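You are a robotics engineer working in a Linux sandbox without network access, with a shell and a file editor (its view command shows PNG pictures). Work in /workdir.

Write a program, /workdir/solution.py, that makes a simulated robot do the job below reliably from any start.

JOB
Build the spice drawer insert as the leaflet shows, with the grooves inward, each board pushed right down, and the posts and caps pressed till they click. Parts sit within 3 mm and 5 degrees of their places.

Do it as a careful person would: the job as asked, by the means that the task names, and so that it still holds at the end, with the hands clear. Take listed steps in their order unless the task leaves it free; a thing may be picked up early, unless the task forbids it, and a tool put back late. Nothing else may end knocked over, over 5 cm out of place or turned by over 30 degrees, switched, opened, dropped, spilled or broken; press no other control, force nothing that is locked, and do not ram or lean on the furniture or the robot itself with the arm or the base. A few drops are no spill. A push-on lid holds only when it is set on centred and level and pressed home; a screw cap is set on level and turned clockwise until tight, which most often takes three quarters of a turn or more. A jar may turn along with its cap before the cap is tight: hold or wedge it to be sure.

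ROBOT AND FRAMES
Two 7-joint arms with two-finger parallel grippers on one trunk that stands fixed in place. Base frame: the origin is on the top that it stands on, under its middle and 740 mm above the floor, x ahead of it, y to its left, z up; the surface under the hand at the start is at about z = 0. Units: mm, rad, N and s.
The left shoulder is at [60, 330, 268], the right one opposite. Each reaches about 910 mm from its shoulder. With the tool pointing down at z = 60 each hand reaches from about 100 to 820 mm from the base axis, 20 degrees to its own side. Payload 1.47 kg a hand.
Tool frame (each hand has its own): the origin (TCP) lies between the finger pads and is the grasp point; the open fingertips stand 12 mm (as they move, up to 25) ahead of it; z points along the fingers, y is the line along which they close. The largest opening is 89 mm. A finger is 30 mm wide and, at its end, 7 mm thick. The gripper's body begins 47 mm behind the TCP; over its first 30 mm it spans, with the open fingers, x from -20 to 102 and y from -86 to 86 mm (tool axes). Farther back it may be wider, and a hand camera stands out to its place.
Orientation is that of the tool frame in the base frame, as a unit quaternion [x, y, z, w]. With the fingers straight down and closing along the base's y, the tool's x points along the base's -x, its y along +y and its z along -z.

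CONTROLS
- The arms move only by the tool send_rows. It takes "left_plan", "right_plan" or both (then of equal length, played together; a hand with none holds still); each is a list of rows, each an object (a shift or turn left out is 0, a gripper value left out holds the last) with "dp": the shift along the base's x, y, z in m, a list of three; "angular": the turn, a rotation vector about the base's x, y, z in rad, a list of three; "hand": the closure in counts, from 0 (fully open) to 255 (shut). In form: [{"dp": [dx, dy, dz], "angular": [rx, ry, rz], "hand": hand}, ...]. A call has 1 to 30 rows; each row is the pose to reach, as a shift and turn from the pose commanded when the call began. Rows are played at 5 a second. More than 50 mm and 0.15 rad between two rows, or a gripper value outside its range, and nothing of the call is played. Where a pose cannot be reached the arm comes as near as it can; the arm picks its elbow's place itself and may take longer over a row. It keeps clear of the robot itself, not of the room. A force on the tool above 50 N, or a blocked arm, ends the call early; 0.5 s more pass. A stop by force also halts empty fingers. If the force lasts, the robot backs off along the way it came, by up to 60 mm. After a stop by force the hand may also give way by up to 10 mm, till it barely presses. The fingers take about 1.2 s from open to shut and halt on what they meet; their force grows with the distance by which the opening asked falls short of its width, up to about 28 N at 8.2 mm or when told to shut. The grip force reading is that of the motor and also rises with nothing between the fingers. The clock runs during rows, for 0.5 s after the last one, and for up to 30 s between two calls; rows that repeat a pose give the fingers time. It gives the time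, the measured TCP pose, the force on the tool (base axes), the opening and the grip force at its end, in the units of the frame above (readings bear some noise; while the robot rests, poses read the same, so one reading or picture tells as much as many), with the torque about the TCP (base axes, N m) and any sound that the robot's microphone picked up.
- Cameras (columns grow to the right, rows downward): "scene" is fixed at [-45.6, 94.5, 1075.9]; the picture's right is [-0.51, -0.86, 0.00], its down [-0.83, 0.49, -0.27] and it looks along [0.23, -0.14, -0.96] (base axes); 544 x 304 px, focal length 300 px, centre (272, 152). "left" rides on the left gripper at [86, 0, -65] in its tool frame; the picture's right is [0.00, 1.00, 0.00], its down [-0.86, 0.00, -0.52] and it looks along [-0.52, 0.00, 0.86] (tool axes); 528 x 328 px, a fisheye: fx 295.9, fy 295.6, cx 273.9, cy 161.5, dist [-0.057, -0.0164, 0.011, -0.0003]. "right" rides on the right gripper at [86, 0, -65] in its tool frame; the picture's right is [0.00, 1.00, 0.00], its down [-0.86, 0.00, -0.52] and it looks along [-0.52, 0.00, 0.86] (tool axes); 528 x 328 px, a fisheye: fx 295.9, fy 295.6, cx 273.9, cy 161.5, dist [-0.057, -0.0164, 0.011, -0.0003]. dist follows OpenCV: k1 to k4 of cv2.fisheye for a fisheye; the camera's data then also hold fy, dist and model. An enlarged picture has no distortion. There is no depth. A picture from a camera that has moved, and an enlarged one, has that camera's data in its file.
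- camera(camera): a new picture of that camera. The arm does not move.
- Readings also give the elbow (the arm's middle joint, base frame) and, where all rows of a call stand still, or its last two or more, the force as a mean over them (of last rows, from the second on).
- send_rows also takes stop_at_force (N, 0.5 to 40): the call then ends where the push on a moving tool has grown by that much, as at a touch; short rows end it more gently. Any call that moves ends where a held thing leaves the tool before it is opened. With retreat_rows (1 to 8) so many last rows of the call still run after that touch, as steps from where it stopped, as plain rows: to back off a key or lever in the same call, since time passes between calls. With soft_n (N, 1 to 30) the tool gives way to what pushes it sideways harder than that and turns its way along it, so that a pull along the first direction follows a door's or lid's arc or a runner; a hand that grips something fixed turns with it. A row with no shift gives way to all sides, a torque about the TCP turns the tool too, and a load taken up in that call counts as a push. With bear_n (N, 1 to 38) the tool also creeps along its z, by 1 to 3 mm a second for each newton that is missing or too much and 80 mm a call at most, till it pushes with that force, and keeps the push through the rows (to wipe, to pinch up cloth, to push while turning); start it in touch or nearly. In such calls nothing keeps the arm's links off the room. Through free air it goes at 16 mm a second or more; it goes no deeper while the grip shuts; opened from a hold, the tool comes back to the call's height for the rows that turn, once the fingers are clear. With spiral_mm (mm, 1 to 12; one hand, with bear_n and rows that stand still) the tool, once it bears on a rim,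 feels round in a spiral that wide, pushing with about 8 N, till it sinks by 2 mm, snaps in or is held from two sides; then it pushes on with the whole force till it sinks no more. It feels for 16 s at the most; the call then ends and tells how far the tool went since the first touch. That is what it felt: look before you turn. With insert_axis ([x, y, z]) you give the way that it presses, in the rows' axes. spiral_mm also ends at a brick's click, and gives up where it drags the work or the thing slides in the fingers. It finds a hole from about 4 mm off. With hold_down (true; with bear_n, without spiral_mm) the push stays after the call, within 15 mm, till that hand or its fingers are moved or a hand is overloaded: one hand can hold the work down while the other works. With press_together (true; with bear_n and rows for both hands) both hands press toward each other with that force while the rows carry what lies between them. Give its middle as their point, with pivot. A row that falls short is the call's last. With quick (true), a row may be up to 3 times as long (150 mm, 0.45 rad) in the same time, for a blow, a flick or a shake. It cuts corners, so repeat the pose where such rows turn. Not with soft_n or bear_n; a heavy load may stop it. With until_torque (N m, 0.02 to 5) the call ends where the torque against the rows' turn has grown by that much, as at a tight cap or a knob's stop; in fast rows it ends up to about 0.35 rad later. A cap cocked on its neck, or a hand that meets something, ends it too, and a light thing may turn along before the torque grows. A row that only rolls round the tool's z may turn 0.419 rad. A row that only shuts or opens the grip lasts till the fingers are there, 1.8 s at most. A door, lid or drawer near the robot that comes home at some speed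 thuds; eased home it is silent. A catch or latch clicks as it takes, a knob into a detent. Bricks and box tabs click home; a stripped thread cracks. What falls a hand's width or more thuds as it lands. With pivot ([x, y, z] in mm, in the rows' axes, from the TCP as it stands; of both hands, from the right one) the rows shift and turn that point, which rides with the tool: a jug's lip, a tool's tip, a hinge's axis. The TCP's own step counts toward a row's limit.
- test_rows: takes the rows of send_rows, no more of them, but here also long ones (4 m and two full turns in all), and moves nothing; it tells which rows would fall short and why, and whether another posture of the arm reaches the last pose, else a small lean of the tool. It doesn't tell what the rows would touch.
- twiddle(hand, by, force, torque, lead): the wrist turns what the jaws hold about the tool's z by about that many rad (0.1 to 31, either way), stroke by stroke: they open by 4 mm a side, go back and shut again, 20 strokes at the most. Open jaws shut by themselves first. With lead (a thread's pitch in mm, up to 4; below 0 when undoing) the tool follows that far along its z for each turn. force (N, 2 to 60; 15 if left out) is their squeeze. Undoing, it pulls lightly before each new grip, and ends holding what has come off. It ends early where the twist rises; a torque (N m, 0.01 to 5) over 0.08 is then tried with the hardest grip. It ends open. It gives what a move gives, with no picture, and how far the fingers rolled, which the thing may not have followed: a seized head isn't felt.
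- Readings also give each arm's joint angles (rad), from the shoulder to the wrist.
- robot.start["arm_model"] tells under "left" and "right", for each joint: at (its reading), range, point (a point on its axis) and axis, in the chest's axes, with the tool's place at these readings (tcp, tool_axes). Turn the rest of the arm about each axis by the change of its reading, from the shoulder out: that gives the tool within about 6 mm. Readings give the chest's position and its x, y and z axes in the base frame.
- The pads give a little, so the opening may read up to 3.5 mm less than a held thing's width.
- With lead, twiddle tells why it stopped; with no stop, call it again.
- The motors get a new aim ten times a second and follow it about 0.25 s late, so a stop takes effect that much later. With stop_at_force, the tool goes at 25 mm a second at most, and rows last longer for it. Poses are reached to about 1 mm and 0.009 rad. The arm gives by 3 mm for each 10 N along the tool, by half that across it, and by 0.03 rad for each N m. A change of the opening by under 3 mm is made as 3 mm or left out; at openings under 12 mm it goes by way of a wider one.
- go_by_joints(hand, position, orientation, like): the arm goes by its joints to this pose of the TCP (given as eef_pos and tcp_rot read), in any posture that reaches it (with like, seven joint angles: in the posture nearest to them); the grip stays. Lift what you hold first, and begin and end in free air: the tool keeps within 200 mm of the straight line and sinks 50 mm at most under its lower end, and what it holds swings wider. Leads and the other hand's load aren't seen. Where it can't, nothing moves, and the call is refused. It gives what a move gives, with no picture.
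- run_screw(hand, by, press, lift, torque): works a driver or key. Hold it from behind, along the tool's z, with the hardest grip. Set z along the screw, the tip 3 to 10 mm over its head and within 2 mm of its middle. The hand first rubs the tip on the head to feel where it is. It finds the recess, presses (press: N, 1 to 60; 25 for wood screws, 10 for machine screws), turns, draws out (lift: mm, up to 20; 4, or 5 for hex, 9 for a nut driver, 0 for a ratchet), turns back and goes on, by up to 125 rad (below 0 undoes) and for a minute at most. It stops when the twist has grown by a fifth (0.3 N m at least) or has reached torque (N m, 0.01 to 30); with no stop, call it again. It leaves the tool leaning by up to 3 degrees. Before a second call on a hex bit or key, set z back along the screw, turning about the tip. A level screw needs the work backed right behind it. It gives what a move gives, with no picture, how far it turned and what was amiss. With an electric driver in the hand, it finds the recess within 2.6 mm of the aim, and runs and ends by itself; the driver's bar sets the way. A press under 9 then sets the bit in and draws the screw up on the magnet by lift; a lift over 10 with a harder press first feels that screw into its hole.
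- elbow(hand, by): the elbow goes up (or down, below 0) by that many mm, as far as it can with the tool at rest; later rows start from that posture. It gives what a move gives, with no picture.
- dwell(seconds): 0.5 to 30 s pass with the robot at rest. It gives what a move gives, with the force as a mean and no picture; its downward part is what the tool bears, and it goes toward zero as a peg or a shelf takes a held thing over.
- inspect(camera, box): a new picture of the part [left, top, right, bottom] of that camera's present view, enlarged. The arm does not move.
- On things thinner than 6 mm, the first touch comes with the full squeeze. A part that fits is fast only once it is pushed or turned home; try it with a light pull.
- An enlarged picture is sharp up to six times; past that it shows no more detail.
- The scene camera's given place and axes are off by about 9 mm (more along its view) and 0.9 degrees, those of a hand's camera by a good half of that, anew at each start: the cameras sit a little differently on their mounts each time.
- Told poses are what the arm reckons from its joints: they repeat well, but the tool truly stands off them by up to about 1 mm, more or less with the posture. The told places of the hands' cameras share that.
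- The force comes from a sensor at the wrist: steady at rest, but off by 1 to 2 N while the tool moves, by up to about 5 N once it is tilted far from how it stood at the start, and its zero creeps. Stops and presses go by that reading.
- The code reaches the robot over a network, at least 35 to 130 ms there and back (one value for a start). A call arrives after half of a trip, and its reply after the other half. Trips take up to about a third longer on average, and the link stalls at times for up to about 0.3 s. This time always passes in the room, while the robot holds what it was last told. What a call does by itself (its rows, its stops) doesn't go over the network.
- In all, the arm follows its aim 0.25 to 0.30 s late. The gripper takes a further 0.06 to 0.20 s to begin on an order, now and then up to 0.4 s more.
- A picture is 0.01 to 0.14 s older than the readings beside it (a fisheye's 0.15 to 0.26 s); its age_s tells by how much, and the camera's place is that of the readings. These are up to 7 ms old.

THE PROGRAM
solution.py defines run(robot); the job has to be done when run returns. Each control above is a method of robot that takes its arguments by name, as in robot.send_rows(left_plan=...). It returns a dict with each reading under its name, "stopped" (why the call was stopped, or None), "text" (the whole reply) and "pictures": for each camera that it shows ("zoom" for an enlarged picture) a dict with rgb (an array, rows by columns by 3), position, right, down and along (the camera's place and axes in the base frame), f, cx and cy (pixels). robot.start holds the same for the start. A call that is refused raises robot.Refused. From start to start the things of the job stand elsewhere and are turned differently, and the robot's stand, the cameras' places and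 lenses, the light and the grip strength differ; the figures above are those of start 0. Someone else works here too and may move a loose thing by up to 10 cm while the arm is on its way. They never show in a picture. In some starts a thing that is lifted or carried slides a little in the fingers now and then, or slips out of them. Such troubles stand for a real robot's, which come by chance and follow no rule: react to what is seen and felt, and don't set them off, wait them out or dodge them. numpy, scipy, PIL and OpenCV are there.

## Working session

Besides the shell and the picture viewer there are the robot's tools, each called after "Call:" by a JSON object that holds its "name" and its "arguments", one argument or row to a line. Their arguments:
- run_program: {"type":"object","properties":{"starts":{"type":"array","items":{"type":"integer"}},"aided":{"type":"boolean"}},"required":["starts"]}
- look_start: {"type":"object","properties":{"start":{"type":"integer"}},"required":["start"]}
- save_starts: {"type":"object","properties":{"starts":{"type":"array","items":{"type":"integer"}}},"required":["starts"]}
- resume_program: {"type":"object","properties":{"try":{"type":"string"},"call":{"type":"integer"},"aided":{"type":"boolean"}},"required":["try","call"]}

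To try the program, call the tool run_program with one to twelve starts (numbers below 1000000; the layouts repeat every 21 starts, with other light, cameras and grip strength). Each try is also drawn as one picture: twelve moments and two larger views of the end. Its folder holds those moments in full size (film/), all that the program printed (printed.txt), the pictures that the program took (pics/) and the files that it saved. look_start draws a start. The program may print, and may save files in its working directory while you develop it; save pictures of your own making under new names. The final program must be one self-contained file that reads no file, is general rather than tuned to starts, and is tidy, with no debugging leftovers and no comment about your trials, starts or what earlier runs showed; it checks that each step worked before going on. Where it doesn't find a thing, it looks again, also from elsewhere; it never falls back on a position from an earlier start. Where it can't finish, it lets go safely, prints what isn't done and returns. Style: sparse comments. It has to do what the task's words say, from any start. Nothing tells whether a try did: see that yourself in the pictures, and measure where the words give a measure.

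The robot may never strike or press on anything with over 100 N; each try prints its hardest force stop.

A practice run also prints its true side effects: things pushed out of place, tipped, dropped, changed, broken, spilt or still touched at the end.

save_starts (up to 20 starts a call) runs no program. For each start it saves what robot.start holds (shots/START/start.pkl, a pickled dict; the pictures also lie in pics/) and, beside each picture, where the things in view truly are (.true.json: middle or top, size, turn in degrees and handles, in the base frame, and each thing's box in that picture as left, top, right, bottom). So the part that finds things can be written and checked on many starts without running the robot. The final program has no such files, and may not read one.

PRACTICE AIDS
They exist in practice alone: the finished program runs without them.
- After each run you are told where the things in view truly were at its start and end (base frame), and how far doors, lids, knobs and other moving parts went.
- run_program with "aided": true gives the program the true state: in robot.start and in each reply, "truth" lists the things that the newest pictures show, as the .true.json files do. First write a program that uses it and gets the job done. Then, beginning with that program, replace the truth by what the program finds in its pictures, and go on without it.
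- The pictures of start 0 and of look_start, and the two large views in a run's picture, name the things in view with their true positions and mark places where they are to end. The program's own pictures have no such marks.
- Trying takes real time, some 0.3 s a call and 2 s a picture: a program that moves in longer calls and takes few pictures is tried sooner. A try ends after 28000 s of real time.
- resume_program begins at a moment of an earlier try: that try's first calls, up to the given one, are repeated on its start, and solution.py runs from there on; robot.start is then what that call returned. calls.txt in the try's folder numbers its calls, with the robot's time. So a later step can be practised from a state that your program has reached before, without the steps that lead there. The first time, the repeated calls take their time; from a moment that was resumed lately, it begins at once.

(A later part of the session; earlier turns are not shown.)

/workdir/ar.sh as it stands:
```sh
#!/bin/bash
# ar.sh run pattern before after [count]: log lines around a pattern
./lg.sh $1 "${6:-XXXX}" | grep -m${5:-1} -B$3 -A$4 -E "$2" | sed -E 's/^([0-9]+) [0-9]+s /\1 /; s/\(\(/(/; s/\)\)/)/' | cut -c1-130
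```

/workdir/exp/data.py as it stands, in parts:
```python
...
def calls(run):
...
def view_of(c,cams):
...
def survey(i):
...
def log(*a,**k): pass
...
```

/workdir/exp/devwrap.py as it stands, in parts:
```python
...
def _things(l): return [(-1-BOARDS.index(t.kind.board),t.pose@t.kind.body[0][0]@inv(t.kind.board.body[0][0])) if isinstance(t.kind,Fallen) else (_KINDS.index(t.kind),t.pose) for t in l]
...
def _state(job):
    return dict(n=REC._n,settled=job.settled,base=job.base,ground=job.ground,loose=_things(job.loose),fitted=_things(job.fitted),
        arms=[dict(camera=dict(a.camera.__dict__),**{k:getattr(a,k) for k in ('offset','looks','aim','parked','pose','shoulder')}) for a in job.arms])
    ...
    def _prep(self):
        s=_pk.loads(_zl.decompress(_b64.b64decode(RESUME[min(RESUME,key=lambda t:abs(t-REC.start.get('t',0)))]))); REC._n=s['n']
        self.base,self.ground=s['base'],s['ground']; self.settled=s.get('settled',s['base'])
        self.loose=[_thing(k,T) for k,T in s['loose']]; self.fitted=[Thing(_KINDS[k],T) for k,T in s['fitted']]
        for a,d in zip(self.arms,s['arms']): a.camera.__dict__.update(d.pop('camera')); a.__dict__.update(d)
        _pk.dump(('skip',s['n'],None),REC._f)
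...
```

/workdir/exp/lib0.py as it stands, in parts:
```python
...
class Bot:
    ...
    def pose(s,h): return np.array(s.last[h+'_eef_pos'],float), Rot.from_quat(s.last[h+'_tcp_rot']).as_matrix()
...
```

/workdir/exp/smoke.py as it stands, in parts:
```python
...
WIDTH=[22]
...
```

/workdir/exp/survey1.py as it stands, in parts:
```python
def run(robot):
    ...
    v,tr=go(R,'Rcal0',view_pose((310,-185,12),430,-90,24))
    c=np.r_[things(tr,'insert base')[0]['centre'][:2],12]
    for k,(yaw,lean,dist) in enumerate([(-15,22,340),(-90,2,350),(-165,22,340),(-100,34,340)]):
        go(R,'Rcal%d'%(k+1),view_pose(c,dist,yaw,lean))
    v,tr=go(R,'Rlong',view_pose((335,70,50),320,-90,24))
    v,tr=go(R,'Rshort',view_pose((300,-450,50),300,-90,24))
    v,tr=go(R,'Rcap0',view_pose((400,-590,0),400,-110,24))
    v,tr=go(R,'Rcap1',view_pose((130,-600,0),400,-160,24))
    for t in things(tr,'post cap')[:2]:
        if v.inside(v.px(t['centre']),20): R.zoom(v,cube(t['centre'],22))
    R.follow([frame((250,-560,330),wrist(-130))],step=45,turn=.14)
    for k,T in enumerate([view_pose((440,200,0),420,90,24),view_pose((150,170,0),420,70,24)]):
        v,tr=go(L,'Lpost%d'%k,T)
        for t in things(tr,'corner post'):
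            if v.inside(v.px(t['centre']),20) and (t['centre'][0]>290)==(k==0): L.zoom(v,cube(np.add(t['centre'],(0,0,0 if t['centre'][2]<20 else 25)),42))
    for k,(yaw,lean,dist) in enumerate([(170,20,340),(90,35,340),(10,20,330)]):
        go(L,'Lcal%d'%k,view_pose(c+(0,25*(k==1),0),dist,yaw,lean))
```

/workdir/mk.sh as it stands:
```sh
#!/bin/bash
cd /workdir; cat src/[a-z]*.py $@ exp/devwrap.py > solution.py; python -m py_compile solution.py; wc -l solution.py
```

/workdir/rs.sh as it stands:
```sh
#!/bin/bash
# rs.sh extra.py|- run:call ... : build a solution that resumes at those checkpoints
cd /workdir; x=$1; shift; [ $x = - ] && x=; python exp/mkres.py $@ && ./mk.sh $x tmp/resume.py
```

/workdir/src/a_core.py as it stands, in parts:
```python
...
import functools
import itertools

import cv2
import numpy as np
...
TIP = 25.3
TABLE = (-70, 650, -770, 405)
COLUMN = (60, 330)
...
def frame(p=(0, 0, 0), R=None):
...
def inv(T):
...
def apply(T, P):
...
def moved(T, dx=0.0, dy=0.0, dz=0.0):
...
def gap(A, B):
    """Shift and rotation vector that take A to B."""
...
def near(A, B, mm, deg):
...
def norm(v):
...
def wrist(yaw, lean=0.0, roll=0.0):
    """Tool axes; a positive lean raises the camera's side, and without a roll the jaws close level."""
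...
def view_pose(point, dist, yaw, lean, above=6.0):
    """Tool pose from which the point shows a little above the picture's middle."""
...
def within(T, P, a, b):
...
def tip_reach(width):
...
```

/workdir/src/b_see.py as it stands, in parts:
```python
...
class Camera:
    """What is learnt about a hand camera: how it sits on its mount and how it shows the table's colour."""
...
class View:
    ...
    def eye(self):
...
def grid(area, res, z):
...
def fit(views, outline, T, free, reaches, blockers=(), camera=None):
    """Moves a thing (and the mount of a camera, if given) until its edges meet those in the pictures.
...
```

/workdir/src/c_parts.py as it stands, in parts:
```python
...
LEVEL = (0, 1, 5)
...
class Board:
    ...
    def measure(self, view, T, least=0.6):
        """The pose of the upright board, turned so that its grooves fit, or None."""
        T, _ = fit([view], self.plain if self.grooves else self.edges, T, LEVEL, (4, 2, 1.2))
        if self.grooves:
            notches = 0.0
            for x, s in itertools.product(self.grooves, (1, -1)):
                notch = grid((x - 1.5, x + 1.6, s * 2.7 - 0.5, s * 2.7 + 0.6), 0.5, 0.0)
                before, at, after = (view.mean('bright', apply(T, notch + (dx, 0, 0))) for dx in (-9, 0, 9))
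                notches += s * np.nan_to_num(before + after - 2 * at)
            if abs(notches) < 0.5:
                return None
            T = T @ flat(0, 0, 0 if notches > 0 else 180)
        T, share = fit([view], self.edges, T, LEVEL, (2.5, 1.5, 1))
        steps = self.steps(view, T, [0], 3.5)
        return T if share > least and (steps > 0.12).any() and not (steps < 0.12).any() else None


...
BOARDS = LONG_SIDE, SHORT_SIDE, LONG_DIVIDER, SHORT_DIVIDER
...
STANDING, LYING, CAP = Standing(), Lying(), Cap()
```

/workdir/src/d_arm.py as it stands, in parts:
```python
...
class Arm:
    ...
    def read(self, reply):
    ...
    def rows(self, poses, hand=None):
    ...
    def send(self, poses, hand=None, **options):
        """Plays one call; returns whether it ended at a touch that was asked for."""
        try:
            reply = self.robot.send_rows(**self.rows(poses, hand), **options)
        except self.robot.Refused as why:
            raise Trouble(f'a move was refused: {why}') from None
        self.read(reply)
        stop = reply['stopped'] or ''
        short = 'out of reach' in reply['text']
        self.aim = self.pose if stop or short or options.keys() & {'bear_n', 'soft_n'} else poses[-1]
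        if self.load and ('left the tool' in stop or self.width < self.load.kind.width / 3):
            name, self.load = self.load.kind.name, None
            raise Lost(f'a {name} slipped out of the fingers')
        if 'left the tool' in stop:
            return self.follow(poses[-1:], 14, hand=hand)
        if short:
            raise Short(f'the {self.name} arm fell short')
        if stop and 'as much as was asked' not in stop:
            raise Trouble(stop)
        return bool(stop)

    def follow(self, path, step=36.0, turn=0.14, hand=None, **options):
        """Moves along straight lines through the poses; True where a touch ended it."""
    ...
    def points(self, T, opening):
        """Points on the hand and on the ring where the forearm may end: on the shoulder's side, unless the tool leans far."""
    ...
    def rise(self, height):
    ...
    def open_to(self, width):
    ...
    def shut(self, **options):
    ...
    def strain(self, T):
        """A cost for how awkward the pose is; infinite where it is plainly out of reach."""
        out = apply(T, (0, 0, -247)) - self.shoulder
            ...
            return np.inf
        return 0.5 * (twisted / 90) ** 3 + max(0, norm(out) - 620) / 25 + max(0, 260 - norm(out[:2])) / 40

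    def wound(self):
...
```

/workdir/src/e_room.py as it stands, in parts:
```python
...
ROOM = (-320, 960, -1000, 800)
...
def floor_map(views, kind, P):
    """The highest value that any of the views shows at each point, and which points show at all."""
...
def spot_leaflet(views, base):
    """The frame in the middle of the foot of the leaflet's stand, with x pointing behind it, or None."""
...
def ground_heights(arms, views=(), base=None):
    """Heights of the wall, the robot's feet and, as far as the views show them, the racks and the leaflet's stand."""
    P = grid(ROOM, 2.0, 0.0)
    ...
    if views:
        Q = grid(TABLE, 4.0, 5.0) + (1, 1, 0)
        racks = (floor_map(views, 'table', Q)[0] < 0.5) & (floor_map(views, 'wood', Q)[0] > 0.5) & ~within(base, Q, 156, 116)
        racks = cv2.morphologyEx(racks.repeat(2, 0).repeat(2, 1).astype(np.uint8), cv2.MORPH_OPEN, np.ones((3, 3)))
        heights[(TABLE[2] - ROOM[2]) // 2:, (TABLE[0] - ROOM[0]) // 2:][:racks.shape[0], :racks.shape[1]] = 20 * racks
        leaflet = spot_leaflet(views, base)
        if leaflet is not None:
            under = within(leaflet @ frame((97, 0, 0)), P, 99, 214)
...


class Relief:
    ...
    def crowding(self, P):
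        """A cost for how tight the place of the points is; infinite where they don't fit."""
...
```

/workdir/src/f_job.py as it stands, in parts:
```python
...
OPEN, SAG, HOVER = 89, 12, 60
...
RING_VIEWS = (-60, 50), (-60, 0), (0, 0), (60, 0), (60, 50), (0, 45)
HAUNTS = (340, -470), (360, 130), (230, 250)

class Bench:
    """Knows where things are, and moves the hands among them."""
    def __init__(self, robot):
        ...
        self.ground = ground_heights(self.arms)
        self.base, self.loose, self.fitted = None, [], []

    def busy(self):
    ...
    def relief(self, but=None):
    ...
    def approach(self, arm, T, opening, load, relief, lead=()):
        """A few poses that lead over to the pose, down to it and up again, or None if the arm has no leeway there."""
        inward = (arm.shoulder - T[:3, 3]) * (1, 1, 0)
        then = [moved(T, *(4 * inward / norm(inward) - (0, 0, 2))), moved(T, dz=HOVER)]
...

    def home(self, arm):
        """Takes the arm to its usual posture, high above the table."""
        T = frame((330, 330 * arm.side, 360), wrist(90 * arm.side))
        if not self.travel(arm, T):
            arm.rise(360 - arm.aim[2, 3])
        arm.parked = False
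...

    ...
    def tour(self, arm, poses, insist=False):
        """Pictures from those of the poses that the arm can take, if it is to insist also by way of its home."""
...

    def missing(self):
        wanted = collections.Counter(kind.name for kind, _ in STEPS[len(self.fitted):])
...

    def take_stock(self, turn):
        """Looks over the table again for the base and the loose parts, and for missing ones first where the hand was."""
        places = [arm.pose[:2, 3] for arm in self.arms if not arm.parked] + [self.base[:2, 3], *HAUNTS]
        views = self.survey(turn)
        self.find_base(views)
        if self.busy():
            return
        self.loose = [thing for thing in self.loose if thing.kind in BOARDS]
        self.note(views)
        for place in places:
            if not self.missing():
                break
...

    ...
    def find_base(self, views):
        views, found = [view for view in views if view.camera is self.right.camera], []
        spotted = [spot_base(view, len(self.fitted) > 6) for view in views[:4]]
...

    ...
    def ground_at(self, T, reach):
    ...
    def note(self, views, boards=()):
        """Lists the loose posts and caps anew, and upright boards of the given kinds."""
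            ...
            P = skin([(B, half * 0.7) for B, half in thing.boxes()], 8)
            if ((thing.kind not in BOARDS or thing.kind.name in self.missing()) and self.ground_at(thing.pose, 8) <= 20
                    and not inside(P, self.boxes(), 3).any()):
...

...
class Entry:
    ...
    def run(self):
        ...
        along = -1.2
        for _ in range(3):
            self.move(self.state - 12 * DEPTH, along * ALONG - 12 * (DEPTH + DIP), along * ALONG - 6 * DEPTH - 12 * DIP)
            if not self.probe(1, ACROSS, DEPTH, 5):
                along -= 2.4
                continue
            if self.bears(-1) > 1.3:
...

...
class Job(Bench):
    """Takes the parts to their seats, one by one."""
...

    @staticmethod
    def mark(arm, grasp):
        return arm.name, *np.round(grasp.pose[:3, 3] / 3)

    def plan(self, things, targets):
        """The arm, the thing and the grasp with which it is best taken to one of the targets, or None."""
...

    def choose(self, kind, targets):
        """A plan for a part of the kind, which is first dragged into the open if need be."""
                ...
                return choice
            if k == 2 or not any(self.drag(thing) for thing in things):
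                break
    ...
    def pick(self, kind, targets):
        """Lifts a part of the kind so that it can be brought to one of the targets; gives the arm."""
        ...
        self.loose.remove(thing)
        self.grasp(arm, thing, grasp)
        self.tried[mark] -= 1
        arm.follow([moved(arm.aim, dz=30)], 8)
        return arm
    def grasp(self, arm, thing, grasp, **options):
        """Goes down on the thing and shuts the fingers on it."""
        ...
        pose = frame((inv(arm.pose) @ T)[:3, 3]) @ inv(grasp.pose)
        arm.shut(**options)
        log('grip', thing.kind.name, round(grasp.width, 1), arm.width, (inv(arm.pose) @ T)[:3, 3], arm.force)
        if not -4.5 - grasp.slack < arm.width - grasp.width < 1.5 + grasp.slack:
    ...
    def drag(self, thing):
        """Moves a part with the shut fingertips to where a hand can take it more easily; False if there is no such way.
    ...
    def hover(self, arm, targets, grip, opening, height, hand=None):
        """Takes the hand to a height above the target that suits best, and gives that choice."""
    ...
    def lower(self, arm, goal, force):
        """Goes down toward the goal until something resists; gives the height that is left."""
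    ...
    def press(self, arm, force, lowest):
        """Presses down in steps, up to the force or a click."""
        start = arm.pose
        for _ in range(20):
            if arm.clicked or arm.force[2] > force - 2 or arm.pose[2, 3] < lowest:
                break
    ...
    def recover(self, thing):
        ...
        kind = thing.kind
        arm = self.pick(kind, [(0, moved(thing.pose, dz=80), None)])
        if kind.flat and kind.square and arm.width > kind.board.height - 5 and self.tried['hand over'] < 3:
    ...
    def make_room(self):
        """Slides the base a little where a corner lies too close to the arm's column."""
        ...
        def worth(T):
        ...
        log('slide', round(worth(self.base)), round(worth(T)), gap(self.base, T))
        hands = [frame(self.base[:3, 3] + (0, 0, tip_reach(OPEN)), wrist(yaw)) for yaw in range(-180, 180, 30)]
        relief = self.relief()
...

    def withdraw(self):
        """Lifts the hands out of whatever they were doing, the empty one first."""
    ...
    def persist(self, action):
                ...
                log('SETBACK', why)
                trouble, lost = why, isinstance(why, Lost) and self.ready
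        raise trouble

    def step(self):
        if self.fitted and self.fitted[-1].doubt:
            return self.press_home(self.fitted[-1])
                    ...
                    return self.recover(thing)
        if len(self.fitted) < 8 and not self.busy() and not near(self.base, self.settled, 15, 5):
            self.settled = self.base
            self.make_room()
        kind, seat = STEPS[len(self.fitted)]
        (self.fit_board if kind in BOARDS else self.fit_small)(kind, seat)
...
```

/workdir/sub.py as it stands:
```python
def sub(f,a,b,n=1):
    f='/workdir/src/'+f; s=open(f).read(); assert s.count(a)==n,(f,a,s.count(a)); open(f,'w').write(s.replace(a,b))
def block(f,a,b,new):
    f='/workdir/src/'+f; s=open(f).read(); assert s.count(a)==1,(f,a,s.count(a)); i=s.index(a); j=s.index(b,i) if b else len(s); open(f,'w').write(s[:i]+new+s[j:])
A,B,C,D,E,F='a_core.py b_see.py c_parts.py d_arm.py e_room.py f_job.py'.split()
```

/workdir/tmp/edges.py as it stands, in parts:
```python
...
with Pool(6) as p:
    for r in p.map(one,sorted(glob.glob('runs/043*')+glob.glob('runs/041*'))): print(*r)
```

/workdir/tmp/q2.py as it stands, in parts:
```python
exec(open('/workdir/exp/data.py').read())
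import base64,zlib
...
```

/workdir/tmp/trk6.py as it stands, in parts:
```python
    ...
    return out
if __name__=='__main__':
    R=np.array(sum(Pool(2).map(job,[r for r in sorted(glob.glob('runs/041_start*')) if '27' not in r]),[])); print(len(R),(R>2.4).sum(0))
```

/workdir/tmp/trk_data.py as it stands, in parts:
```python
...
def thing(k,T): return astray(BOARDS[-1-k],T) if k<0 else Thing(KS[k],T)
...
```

View /workdir/tmp/s.png

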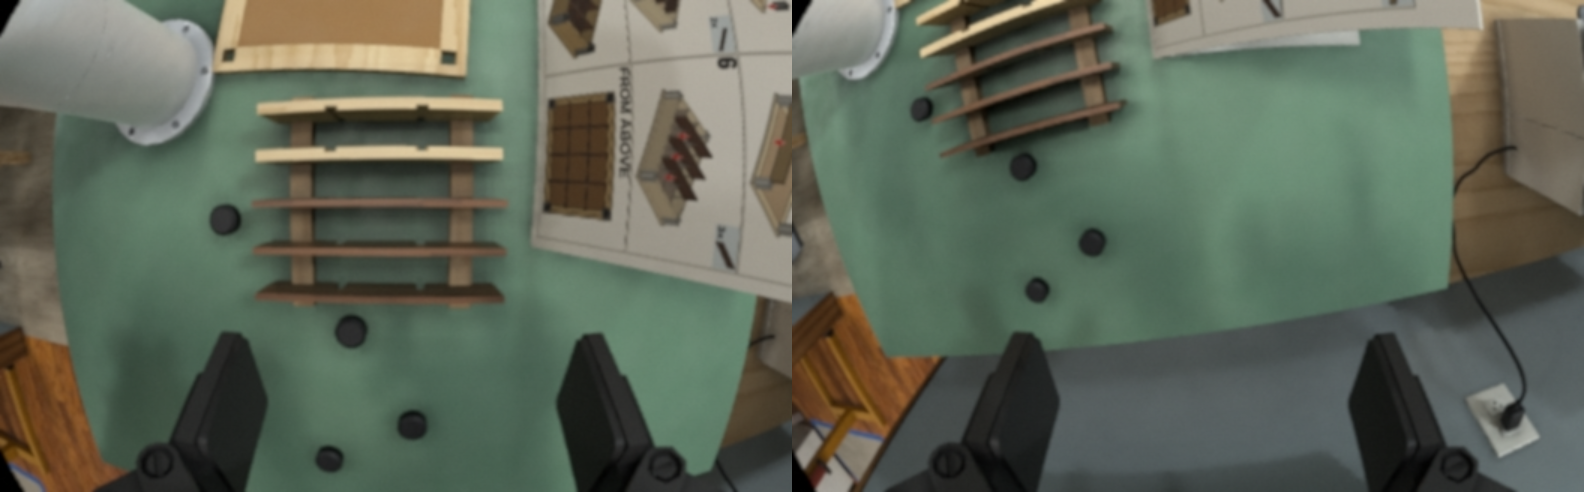

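```bash
cd /workdir && mkdir -p old/src_043 && cp src/*.py old/src_043/ && cat > tmp/ed60.py <<'E'
from sub import *
sub(A,"TABLE = (-70, 650, -770, 405)","TABLE = (-104, 684, -774, 410)")
sub(A,"import itertools\n","import itertools\nimport re\n")
# table edge
sub(E,'''        racks = (floor_map(views, 'table', Q)[0] < 0.5) & (floor_map(views, 'wood', Q)[0] > 0.5) & ~within(base, Q, 156, 116)
''','''        table, seen = floor_map(views, 'table', Q)
        racks = (table < 0.5) & (floor_map(views, 'wood', Q)[0] > 0.5) & ~within(base, Q, 156, 116)
''')
sub(E,'''        leaflet = spot_leaflet(views, base)
''','''        beyond = (table.sum(0) < 0.3 * seen.sum(0)) & (Q[0, :, 0] < 0)
        heights[P[..., 0] < Q[0, beyond, 0].max(initial=TABLE[0])] = -1
        leaflet = spot_leaflet(views, base)
''')
sub(E,'''"""Heights of the wall, the robot's feet and, as far as the views show them, the racks and the leaflet's stand."""''',
'''"""Heights of the wall, the robot's feet and, as far as the views show them, the table's edge, the racks and the leaflet."""''')
sub(F,"and self.ground_at(thing.pose, 8) <= 20","and 0 <= self.ground_at(thing.pose, 8) <= 20")
# boards in blurred pictures
sub(C,'''        T, _ = fit([view], self.plain if self.grooves else self.edges, T, LEVEL, (4, 2, 1.2))''','''        T, rough = fit([view], self.plain if self.grooves else self.edges, T, LEVEL, (4, 2, 1.2))''')
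sub(C,"return T if share > least and (steps","return T if max(share, rough - 0.1) > least and (steps")
# false slip stops
sub(D,'''            return self.follow(poses[-1:], 14, hand=hand)
''','''            rest = poses[int(re.search(r'row (\\d+)', stop + ' row 99')[1]):]
            return self.follow(rest or poses[-1:], 14, hand=hand, **options) if rest or not options else False
''')
sub(D,'''        return 0.5 * (twisted / 90) ** 3 + max(0, norm(out) - 620) / 25 + max(0, 260 - norm(out[:2])) / 40
''','''        folded = max(0, 260 - norm(out[:2])) / 40 + max(0, 235 - norm(out)) / 8
        return 0.5 * (twisted / 90) ** 3 + max(0, norm(out) - 620) / 25 + folded
''')
# loaded arms stay over the table
sub(F,"T = frame((330, 330 * arm.side, 360), wrist(90 * arm.side))","T = frame((360, 200 * arm.side, 330) if arm.load else (330, 330 * arm.side, 360), wrist(90 * arm.side))")
sub(F,"            arm.rise(360 - arm.aim[2, 3])","            arm.rise(T[2, 3] - arm.aim[2, 3])")
sub(F,"HAUNTS = (340, -470), (360, 130), (230, 250)","HAUNTS = (340, -470), (360, 130), (230, 250), (60, 130), (90, -160), (130, -590)")
sub(F,"self.base, self.loose, self.fitted = None, [], []","self.base, self.loose, self.fitted, self.trail = None, [], [], []")
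block(F,"    def take_stock(self, turn):","        self.loose = [thing for thing in self.loose if thing.kind in BOARDS]",'''    def take_stock(self, turn):
        """Looks over the table again for the base and the loose parts, and for missing ones first where things went wrong."""
        if self.busy():
            return self.find_base(self.overlook(self.busy(), turn))
        views = self.survey(turn)
        self.find_base(views)
''')
sub(F,"        for place in places:\n","        for place in (*self.trail, self.base[:2, 3], *HAUNTS):\n")
sub(F,'''    def missing(self):''','''    def overlook(self, arm, turn):
        """Pictures of the base."""
        poses = [view_pose(self.base[:3, 3], 340, yaw * arm.side + turn, lean) for yaw, lean in ((100, 24), (70, 10), (160, 10))]
        return self.tour(arm, poses, True)

    def missing(self):''')
sub(F,"if view.camera is self.right.camera], []","if view.camera is views[-1].camera], []")
sub(F,'''                trouble, lost = why, isinstance(why, Lost) and self.ready
''','''                trouble, lost = why, isinstance(why, Lost) and self.ready
                if not isinstance(why, Stuck):
                    places = [arm.pose[:2, 3] for arm in self.arms if not arm.parked]
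                    self.trail = places + [p for p in self.trail[:3] if all(norm(p - q) > 50 for q in places)]
''')
# drags
sub(F,'''            if k == 2 or not any(self.drag(thing) for thing in things):''','''            awkward = (thing for thing in things if kind in (LYING, CAP) or not self.plan([thing], self.lifted(thing)))
            if k == 2 or not any(self.drag(thing) for thing in awkward):''')
sub(F,'''    def choose(self, kind, targets):''','''    @staticmethod
    def lifted(thing):
        return [(0, moved(thing.pose, dz=80), None)]

    def choose(self, kind, targets):''')
sub(F,"arm = self.pick(kind, [(0, moved(thing.pose, dz=80), None)])","arm = self.pick(kind, self.lifted(thing))")
# grasp
sub(F,'''        self.grasp(arm, thing, grasp)
        self.tried[mark] -= 1
''','''        self.grasp(arm, thing, grasp)
''')
sub(F,'''        arm.shut(**options)
        log('grip',''','''        if grasp.width > 45:
            arm.open_to(grasp.width - grasp.slack - 9)
        if arm.width > grasp.width - grasp.slack - 6:
            arm.shut(**options)
        log('grip',''')
# press on after the click
sub(F,'''"""Presses down in steps, up to the force or a click."""''','''"""Presses down in steps up to the force, or only lightly once there has been a click."""''')
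sub(F,'''            if arm.clicked or arm.force[2] > force - 2 or arm.pose[2, 3] < lowest:''','''            force = min(force, 15) if arm.clicked else force
            if arm.force[2] > force - 2 or arm.pose[2, 3] < lowest:''')
E
python tmp/ed60.py && grep -h "left the tool" runs/043_start3[67]/log.txt | head -3 | cut -c1-300; cat > tmp/q3.py <<'E'
exec(open('/workdir/exp/data.py').read())
import base64,zlib
from multiprocessing import Pool
def one(run):
    cs=calls(run); ck=min(int(f.split('ck_')[1][:-4]) for f in glob.glob(run+'/ck_*'))
    if ck>120: return run,None
    s=pickle.loads(zlib.decompress(base64.b64decode(open(run+'/ck_%d.txt'%ck).read())))
    cams={}
    for k,d in zip(('left','right'),s['arms']): cams[k]=Camera(); cams[k].__dict__.update(d['camera'])
    views=[view_of(c,cams) for c in cs[:ck] if c[0]=='camera'][:7]
    class A: pass
    arms=[A(),A()]
    for a,d in zip(arms,s['arms']): a.shoulder=d['shoulder']
    b=Bench.__new__(Bench); b.base=s['base']; b.loose=[]; b.fitted=[]; b.ground=ground_heights(arms,views,b.base)
    b.note(views,BOARDS)
    tr={}
    for v in views:
        for t in v.truth or []: tr[(t['name'],tuple(t['centre']))]=t
    bad=[]
    for t in b.loose:
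        c=(t.pose@t.kind.body[0][0])[:3,3]
        d=min((norm(np.array(k[1])[:2]-c[:2]) for k in tr if t.kind.name in k[0].replace('post cap','cap')),default=99)
        if d>9: bad.append((t.kind.name,np.round(c),round(d)))
    P=grid(ROOM,2.0,0.0)
    return run,len(b.loose),dict(b.missing()),bad,'edge',P[...,0][b.ground<0].max()
if __name__=='__main__':
  with Pool(6) as p:
    for r in p.map(one,sorted(glob.glob('runs/043*')+glob.glob('runs/041*'))): print(*r)
E
timeout 550 python tmp/q3.py
```

```text
90 132s STOP stopped in row 3 (right hand): the held thing left the tool; the commanded pose is now the measured one
211 296s STOP stopped in row 3 (right hand): the held thing left the tool; the commanded pose is now the measured one
284 384s STOP stopped in row 3 (right hand): the held thing left the tool; the commanded pose is now the measured one
runs/041_start13 17 {} [('cap', array([ 465., -679.,    8.]), 85)] edge -106.0
runs/041_start15 17 {} [('cap', array([ 252., -555.,    8.]), 108), ('post', array([383., 190.,  40.]), 112)] edge -106.0
runs/041_start16 17 {} [('post', array([379., 190.,  40.]), 55), ('cap', array([ 403., -535.,    8.]), 206)] edge -106.0
runs/041_start17 17 {} [] edge -106.0
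runs/041_start19 17 {} [('cap', array([ 389., -628.,    8.]), 87)] edge -60.0
runs/041_start22 17 {} [('cap', array([ 512., -544.,    8.]), 70)] edge -60.0
runs/041_start23 17 {} [('cap', array([ 398., -583.,    8.]), 79)] edge -106.0
runs/041_start24 17 {} [('cap', array([ 250., -688.,    8.]), 128)] edge -106.0
runs/041_start25 17 {} [('cap', array([ 232., -634.,    8.]), 78)] edge -106.0
runs/041_start27 17 {} [] edge -64.0
runs/041_start29 17 {} [('post', array([523., 131.,  11.]), 231), ('cap', array([ 480., -597.,    8.]), 81)] edge -106.0
runs/041_start33 17 {} [('cap', array([ 458., -476.,    8.]), 122)] edge -64.0
runs/043_start25 17 {} [('cap', array([ 232., -636.,    8.]), 79)] edge -106.0
runs/043_start26 17 {} [('post', array([531., 139.,  11.]), 232), ('cap', array([ 446., -534.,    8.]), 219)] edge -106.0
runs/043_start27 17 {} [] edge -64.0
runs/043_start28 17 {} [('post', array([343., 252.,  11.]), 75), ('cap', array([ 364., -639.,    8.]), 112)] edge -106.0
runs/043_start30 17 {} [('post', array([506., 183.,  11.]), 254), ('cap', array([ 478., -514.,    8.]), 81)] edge -106.0
runs/043_start31 17 {} [('cap', array([ 366., -602.,    8.]), 104)] edge -106.0
runs/043_start32 17 {} [('cap', array([ 422., -479.,    8.]), 153)] edge -106.0
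runs/043_start34 17 {} [('cap', array([ 467., -679.,    8.]), 85)] edge -106.0
runs/043_start35 17 {} [('cap', array([ 409., -502.,    8.]), 106)] edge -106.0
runs/043_start36 17 {} [('cap', array([ 249., -559.,    8.]), 106), ('post', array([381., 190.,  40.]), 111)] edge -106.0
runs/043_start37 17 {} [('cap', array([ 405., -535.,    8.]), 208)] edge -106.0
runs/043_start38 17 {} [('post', array([504., 255.,  11.]), 186), ('cap', array([ 414., -526.,    8.]), 185)] edge -106.0
```

```bash
cd /workdir && cat > tmp/ed61.py <<'E'
from sub import *
block(F,"        hands = [frame(self.base[:3, 3] + (0, 0, tip_reach(OPEN))","    def withdraw(self):",'''        relief, shift, hands = self.relief(), T @ inv(self.base), []
        for x, yaw in itertools.product((0, 35, -35), range(-180, 180, 30)):
            H = frame(apply(self.base, (x, 0, tip_reach(OPEN) + 3)), wrist(yaw))
            hands.append((abs(x) / 10 + arm.strain(shift @ H) + relief.crowding(arm.points(shift @ H, OPEN)), H, None))
        self.lower(arm, moved(self.hover(arm, hands, np.eye(4), OPEN, 12, OPEN).tool, dz=-6), 3)
        arm.send([arm.aim] * 3, bear_n=20)
        arm.follow([shift @ arm.aim], 4, 0.03, bear_n=20)
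        self.base = self.settled = T
        arm.follow([moved(arm.aim, dz=30)], 8)
        self.find_base(self.overlook(arm, 0))
        log('slid', gap(T, self.base), round(worth(self.base)))

''')
sub(F,'''        if len(self.fitted) < 8 and not self.busy() and not near(self.base, self.settled, 15, 5):
            self.settled = self.base
            self.make_room()
''','''        for _ in range(3):
            if len(self.fitted) < 8 and not self.busy() and not near(self.base, self.settled, 10, 5):
                self.settled = self.base
                self.make_room()
''')
E
python tmp/ed61.py && ./mk.sh && cat exp/smoke.py | head -60; timeout 250 python -u exp/smoke.py runs/024_start9 82 70 2>&1 | tail -5; cat exp/mkres.py
```

```text
2212 solution.py
# runs the job from a checkpoint on a stub robot, to catch plain errors
exec(open('/workdir/exp/data.py').read())
import base64,zlib
run,n=sys.argv[1],sys.argv[2]
cs=calls(run); s=pickle.loads(zlib.decompress(base64.b64decode(open(f'{run}/ck_{n}.txt').read())))
KS=[STANDING,LYING,CAP,*BOARDS]
last=[c for c in cs if c[0]=='camera'][-1]
def log(*a,data=None):
    if a[0] in('TROUBLE','slide','SETBACK','drag'): print(*a)
class Fake:
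    Refused=KeyError
    def __init__(s): s.start=cs[0][2]; s.r=dict(cs[int(n)][2]); s.r['text']='heard: snap'; s.r['stopped']=None; s.calls=0
    def put(s,h,T): s.r[h+'_eef_pos']=T[:3,3]; s.r[h+'_tcp_rot']=Rotation.from_matrix(T[:3,:3]).as_quat(); s.r[h+'_joint angles']=[0]*7; s.r[h+'_elbow']=[0,0,500]; s.calls+=1; return dict(s.r)
    def send_rows(s,**k):
        h='left' if 'left_plan' in k else 'right'; rows=k[h+'_plan']; assert len(rows)<=30
        P=np.array([[0]*6]+[r['dp']+r['angular'] for r in rows]); assert norm(np.diff(P[:,:3],axis=0)).max()<0.05,P
        if 'hand' in rows[-1]: s.r[h+'_grip_width']=max(88.7-0.3495*rows[-1]['hand'],(75 if 86<s.r[h+'_grip_width']<88 else WIDTH[0]) if rows[-1]['hand']>250 else 0)
        a=job.arms[h=='right']
        return s.put(h,nudged(a.aim,np.r_[1000*P[-1,:3],P[-1,3:]]))
    def test_rows(s,**k): assert len(list(k.values())[0])<=30; s.calls+=1; return dict(text='every row is in reach')
    def go_by_joints(s,hand,position,orientation,like): return s.put(hand,frame(position,Rotation.from_quat(orientation).as_matrix()))
    def dwell(s,**k): return dict(s.r)
    def elbow(s,**k): return dict(s.r)
WIDTH=[22]
def look(arm):
    v=view_of(last,{last[1]['camera']:arm.camera}); v.told=arm.pose@LENS; v.tool=arm.pose; return v
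Arm.look=look
Arm.zoom=lambda arm,view,*a,**k: view
def examine(self,arm,thing): WIDTH[0]=thing.kind.board.height if getattr(thing.kind,'flat',0) else thing.kind.width; return thing.pose
Bench.examine=examine; Bench.track=lambda *a,**k: True
_fit=fit
def fit(views,outline,T,*a,**k): return T,1.0
Entry.abut=lambda s: 0.0
robot=Fake(); robot.r['left_ft_force']=robot.r['right_ft_force']=[0,0,20]; job=Job(robot)
job.base,job.ground=s['base'],s['ground']
job.loose=[Thing(KS[k],T) for k,T in s['loose']]; job.fitted=[Thing(KS[k],T) for k,T in s['fitted']]
for a,d in zip(job.arms,s['arms']): a.camera.__dict__.update(d.pop('camera')); a.__dict__.update(d); a.offset=np.zeros(6)
_ho=Job.hand_over
def ho(job,g): WIDTH[0]=g.load.kind.width; print('hand over'); return _ho(job,g)
Job.hand_over=ho
if len(sys.argv)>3:
    t=next(t for t in job.loose if t.kind is LONG_DIVIDER); job.loose.remove(t); roll=float(sys.argv[3])
    m=t.kind.body[0][0]; job.loose.append(astray(t.kind,job.base@frame((0,0,25*abs(np.cos(np.radians(roll)))+2.5),rot('x',roll))@inv(m)))
    print('drag',job.drag(next(t for t in job.loose if t.kind is CAP)), job.drag(job.loose[-1]))
job.ready=True; Job.find_base=lambda *a: None; Job.take_stock=lambda *a: sys.exit("stock")
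t=time.time(); job.build(); print('ok',len(job.fitted),robot.calls,'calls',round(time.time()-t),'s')
drag True True
hand over
setback: the fingers did not close on a post
SETBACK the fingers did not close on a post
stock
# mkres.py run:call ... : writes tmp/resume.py with the states at those calls (checkpoints or 'found' records)
exec(open('/workdir/exp/data.py').read())
import base64,zlib
out={}
for a in sys.argv[1:]:
    run,n=a.split(':'); run='runs/'+run; n=int(n)
    if os.path.exists(f'{run}/ck_{n}.txt'): s=open(f'{run}/ck_{n}.txt').read()
    else:
        f=open(run+'/data.pkl','rb')
        while True:
            r=pickle.load(f)
            if r[0]==n and isinstance(r[2],dict): break
        s=base64.b64encode(zlib.compress(pickle.dumps(r[2]))).decode()
    cs=calls(run); k=n
    while 't' not in cs[k][2]: k-=1
    out[cs[k][2]['t']]=s; print(a,'resume at call',k,cs[k][0],cs[k][2]['t'])
open('tmp/resume.py','w').write('RESUME=%r\n'%out)
```

```bash
cd /workdir && python - <<'E'
s=open('exp/smoke.py').read()
s=s.replace("""(75 if 86<s.r[h+'_grip_width']<88 else WIDTH[0]) if rows[-1]['hand']>250 else 0)""","""HOLD[0])""")
s=s.replace("WIDTH=[22]\n","""WIDTH=[22]; HOLD=[0]
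_g=Job.grasp
def g(job,arm,thing,grasp,**k):
    HOLD[0]=grasp.width
    try: return _g(job,arm,thing,grasp,**k)
    finally: HOLD[0]=0
Job.grasp=g
""")
s=s.replace("job.ready=True; Job.find_base","Job.overlook=lambda *a: []; job.ready=True; Job.find_base")
open('exp/smoke.py','w').write(s)
E
timeout 250 python -u exp/smoke.py runs/024_start9 82 70 2>&1 | tail -5; ls runs/043_start34 | grep ck_ | tr '\n' ' '; ./ar.sh 043_start34 '^1025 ' 6 14 1; ./rs.sh - 043_start36:84 043_start34:1025 043_start25:239 043_start35:141
```

```text
drag cap [ 288. -654.    0.] False 30 [21.65 12.5   0.  ]
drag long divider [ 314.75 -188.46   11.32] True 0 [-17.03  62.73   0.  ]
drag True True
hand over
ok 17 764 calls 9 s
ck_1025.txt ck_1032.txt ck_112.txt ck_175.txt ck_234.txt ck_283.txt ck_382.txt ck_458.txt ck_473.txt ck_517.txt ck_580.txt ck_632.txt ck_677.txt ck_728.txt ck_775.txt ck_788.txt ck_82.txt ck_837.txt ck_886.txt ck_899.txt ck_933.txt ck_968.txt 986 align [ 0.37 -0.31 -41.13] [1.16 2.08 5.62]
990 held cap [0 0 0] yaw 12 tilt 0
990 track [0.12 0.01 0. ] -0.06 0.93
990 align [-0.53 -0.63 -0.07] [ 0.48 1.59 -3.68]
991 DROPPED cap sink [ 403.04 -316.69 105.51]
991 SETBACK a cap was let go
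1025 base [-0.59 0.93 0. ] 0.0 [0.88, 0.88, 0.18]
1025 loose [('capC', 1)]
1025 STEP 16 cap
1030 heard: snap
1030 lower 1.1 [ 0.1 -0.2 0.7] [0.01 0.07 0. ] True
1030 home cap 1.1 0.7 True
1032 STEP 16 cap
1034 plan right cap 0 [0. 0.5 0. ] [ 466. -678.] [180. -0. -0.] [-151. -0. -0.]
1039 examine cap 1 ([ 0.8 , -2.38, 0. ]), 0.0)
1044 grip cap 27 26.2 [ 0.35 -0.1 -0.41] [ 0.2 -0.1 -0.1]
1051 track [ 0.35 -0.28 0. ] -0.27 0.71
1051 align [ 1.28 -1.31 -40.69] [-3.02 -1.11 -0.91]
1055 track [ 0.2 -0.07 0. ] -0.02 0.77
1055 align [0.17 0.32 0.05] [-2.94 -0.54 -1.47]
1056 heard: snap
043_start36:84 resume at call 83 dwell 108.3
043_start34:1025 resume at call 1024 dwell 1230.7
043_start25:239 resume at call 239 send_rows 293.6
043_start35:141 resume at call 141 send_rows 187.4
2213 solution.py
```

```bash
cd /workdir && python - <<'E'
s=open('exp/devwrap.py').read()
s=s.replace("fitted=_things(job.fitted),","fitted=_things(job.fitted),doubt=job.fitted[-1].doubt if job.fitted else 0,trail=job.trail,")
s=s.replace("        for a,d in zip(self.arms,s['arms'])","        if self.fitted: self.fitted[-1].doubt=s.get('doubt',3*(s['n']==1025))\n        self.trail=s.get('trail',[])\n        for a,d in zip(self.arms,s['arms'])")
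open('exp/devwrap.py','w').write(s)
E
cat > exp/x_posts.py <<'E'


# ---- harness: stop after the posts
_undone=Job.undone
Job.undone=lambda job: [] if len(job.fitted)==4 and not job.fitted[-1].doubt else _undone(job)
E
./rs.sh exp/x_posts.py 043_start36:84 043_start34:1025 043_start25:239 043_start35:141
```

```text
043_start36:84 resume at call 83 dwell 108.3
043_start34:1025 resume at call 1024 dwell 1230.7
043_start25:239 resume at call 239 send_rows 293.6
043_start35:141 resume at call 141 send_rows 187.4
2220 solution.py
```

Call:
{"name": "resume_program", "arguments": {
  "try": "043_start36",
  "call": 83,
  "aided": true
}}

```text
start 36: the program ran to its end; ended at 802 s after 683 calls; force stops 0; side effects: none; picture: runs/044_start36/film.png
truly, at the start (base frame, mm): insert base middle [244.0, -191.0, 6.0], turned -94.0 degrees; long side middle [310.0, 55.0, 28.0], turned 0.0 degrees; short side middle [275.0, -380.0, 28.0], turned 0.0 degrees; long divider middle [310.0, 125.0, 25.0], turned 0.0 degrees; long side middle [310.0, 20.0, 28.0], turned 0.0 degrees; short side middle [275.0, -415.0, 28.0], turned -180.0 degrees; long divider middle [310.0, 90.0, 25.0], turned 0.0 degrees; short divider middle [275.0, -450.0, 25.0], turned 0.0 degrees; short divider middle [275.0, -485.0, 25.0], turned 0.0 degrees; short divider middle [275.0, -520.0, 25.0], turned 0.0 degrees; corner post middle [119.0, 126.0, 11.0], turned 31.0 degrees; post cap middle [139.0, -464.0, 8.0], turned 74.0 degrees; corner post middle [78.0, 230.0, 11.0], turned -48.0 degrees; post cap middle [222.0, -695.0, 8.0], turned 154.0 degrees; corner post middle [305.0, 270.0, 11.0], turned 155.0 degrees; post cap middle [301.0, -651.0, 8.0], turned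 103.0 degrees
truly, at the end (base frame, mm): insert base middle [254.0, -192.0, 6.0], turned -92.0 degrees; long side middle [310.0, 55.0, 28.0], turned 0.0 degrees; short side middle [275.0, -380.0, 28.0], turned 0.0 degrees; long divider middle [310.0, 125.0, 25.0], turned 0.0 degrees; long side middle [310.0, 20.0, 28.0], turned 0.0 degrees; short side middle [381.0, -580.0, 28.0], turned -180.0 degrees; long divider middle [310.0, 90.0, 25.0], turned 0.0 degrees; short divider middle [275.0, -450.0, 25.0], turned 0.0 degrees; short divider middle [275.0, -485.0, 25.0], turned 0.0 degrees; short divider middle [275.0, -520.0, 25.0], turned 0.0 degrees; corner post middle [119.0, 126.0, 11.0], turned 31.0 degrees; post cap middle [139.0, -464.0, 8.0], turned 74.0 degrees; corner post middle [78.0, 230.0, 11.0], turned -48.0 degrees; post cap middle [222.0, -695.0, 8.0], turned 154.0 degrees; corner post middle [212.0, -171.0, 23.0], turned 57.0 degrees; post cap middle [301.0, -651.0, 8.0], turned 103.0 degrees
setback: a post met something above its seat
setback: the right hand cannot get to its place
setback: the right hand cannot get to its place
setback: the right hand cannot get to its place
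setback: the right hand cannot get to its place
setback: the right hand cannot get to its place
setback: no post can be taken
setback: no post can be taken
setback: the right hand cannot get to its place
setback: the right hand cannot get to its place
setback: the right hand cannot get to its place
setback: the left hand cannot get to its place
setback: the left hand cannot get to its place
setback: the left hand cannot get to its place
setback: the left hand cannot get to its place
setback: no post can be taken
setback: the right hand cannot get to its place
gave up: the right hand cannot get to its place
not fitted: 3 x post, 2 x long side, 2 x short side, 2 x long divider, 3 x short divider, 4 x cap
```

Call:
{"name": "resume_program", "arguments": {
  "try": "043_start25",
  "call": 239,
  "aided": true
}}

```text
start 25: the program ran to its end; ended at 2492 s after 1744 calls; force stops 1, the hardest at 50 N; side effects: sp post0 on the floor; picture: runs/045_start25/film.png
truly, at the start (base frame, mm): insert base middle [290.0, -166.0, 6.0], turned -95.0 degrees; long side middle [310.0, 55.0, 28.0], turned 0.0 degrees; short side middle [275.0, -380.0, 28.0], turned 0.0 degrees; long divider middle [310.0, 125.0, 25.0], turned 0.0 degrees; long side middle [310.0, 20.0, 28.0], turned 0.0 degrees; short side middle [275.0, -415.0, 28.0], turned -180.0 degrees; long divider middle [310.0, 90.0, 25.0], turned 0.0 degrees; short divider middle [275.0, -450.0, 25.0], turned 0.0 degrees; short divider middle [275.0, -485.0, 25.0], turned 0.0 degrees; short divider middle [275.0, -520.0, 25.0], turned 0.0 degrees; corner post middle [18.0, 159.0, 11.0], turned 77.0 degrees; post cap middle [77.0, -614.0, 8.0], turned 42.0 degrees; corner post middle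 [156.0, 278.0, 11.0], turned -117.0 degrees; post cap middle [157.0, -612.0, 8.0], turned -8.0 degrees; corner post middle [309.0, 255.0, 11.0], turned -97.0 degrees; post cap middle [298.0, -697.0, 8.0], turned 79.0 degrees
truly, at the end (base frame, mm): insert base middle [311.0, -165.0, 6.0], turned -94.0 degrees; long side middle [310.0, 55.0, 28.0], turned 0.0 degrees; short side middle [275.0, -380.0, 28.0], turned 0.0 degrees; long divider middle [310.0, 125.0, 25.0], turned 0.0 degrees; long side middle [310.0, 20.0, 28.0], turned 0.0 degrees; short side middle [275.0, -415.0, 28.0], turned -180.0 degrees; long divider middle [310.0, 90.0, 25.0], turned 0.0 degrees; short divider middle [275.0, -450.0, 25.0], turned 0.0 degrees; short divider middle [275.0, -485.0, 25.0], turned 0.0 degrees; short divider middle [275.0, -520.0, 25.0], turned 0.0 degrees; post cap middle [77.0, -614.0, 8.0], turned 42.0 degrees; corner post middle [397.0, -306.0, 39.0], turned 176.0 degrees; post cap middle [157.0, -612.0, 8.0], turned -8.0 degrees; corner post middle [226.0, -23.0, 39.0], turned 176.0 degrees; post cap middle [298.0, -697.0, 8.0], turned 79.0 degrees; corner post middle [207.0, -293.0, 39.0], turned 86.0 degrees
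setback: there is no clear way
setback: no post can be taken
setback: no post can be taken
setback: no post can be taken
setback: no post can be taken
setback: no post can be taken
setback: no post can be taken
setback: no post can be taken
setback: no post can be taken
setback: no post can be taken
setback: no post can be taken
gave up: no post can be taken
not fitted: 1 x post, 2 x long side, 2 x short side, 2 x long divider, 3 x short divider, 4 x cap
```

Call:
{"name": "resume_program", "arguments": {
  "try": "043_start34",
  "call": 1024,
  "aided": true
}}

```text
start 34: the program ran to its end; ended at 1290 s after 49 calls; force stops 0; side effects: none; picture: runs/046_start34/film.png
truly, at the start (base frame, mm): insert base middle [311.0, -182.0, 6.0], turned -91.0 degrees; long side middle [310.0, 55.0, 28.0], turned 0.0 degrees; short side middle [275.0, -380.0, 28.0], turned 0.0 degrees; long divider middle [310.0, 125.0, 25.0], turned 0.0 degrees; long side middle [310.0, 20.0, 28.0], turned 0.0 degrees; short side middle [275.0, -415.0, 28.0], turned -180.0 degrees; long divider middle [310.0, 90.0, 25.0], turned 0.0 degrees; short divider middle [275.0, -450.0, 25.0], turned 0.0 degrees; short divider middle [275.0, -485.0, 25.0], turned 0.0 degrees; short divider middle [275.0, -520.0, 25.0], turned 0.0 degrees; corner post middle [55.0, 190.0, 11.0], turned 9.0 degrees; post cap middle [109.0, -570.0, 8.0], turned 132.0 degrees; corner post middle [260.0, 190.0, 39.0], turned -90.0 degrees; post cap middle [181.0, -594.0, 8.0], turned -95.0 degrees; corner post middle [270.0, 303.0, 11.0], turned -177.0 degrees; post cap middle [457.0, -594.0, 8.0], turned -77.0 degrees
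truly, at the end (base frame, mm): insert base middle [309.0, -181.0, 6.0], turned -91.0 degrees; long side middle [404.0, -182.0, 40.0], turned -91.0 degrees; short side middle [310.0, -46.0, 40.0], turned -1.0 degrees; long divider middle [340.0, -181.0, 37.0], turned 89.0 degrees; long side middle [214.0, -180.0, 40.0], turned 89.0 degrees; short side middle [307.0, -316.0, 40.0], turned 179.0 degrees; long divider middle [276.0, -180.0, 37.0], turned 89.0 degrees; short divider middle [307.0, -249.0, 37.0], turned 0.0 degrees; short divider middle [309.0, -181.0, 37.0], turned -1.0 degrees; short divider middle [309.0, -113.0, 37.0], turned -1.0 degrees; corner post middle [406.0, -47.0, 39.0], turned -1.0 degrees; post cap middle [212.0, -315.0, 76.0], turned -136.0 degrees; corner post middle [216.0, -45.0, 39.0], turned -91.0 degrees; post cap middle [216.0, -45.0, 76.0], turned 82.0 degrees; corner post middle [212.0, -315.0, 39.0], turned 89.0 degrees; post cap middle [402.0, -317.0, 76.0], turned 7.0 degrees
the insert is built
```

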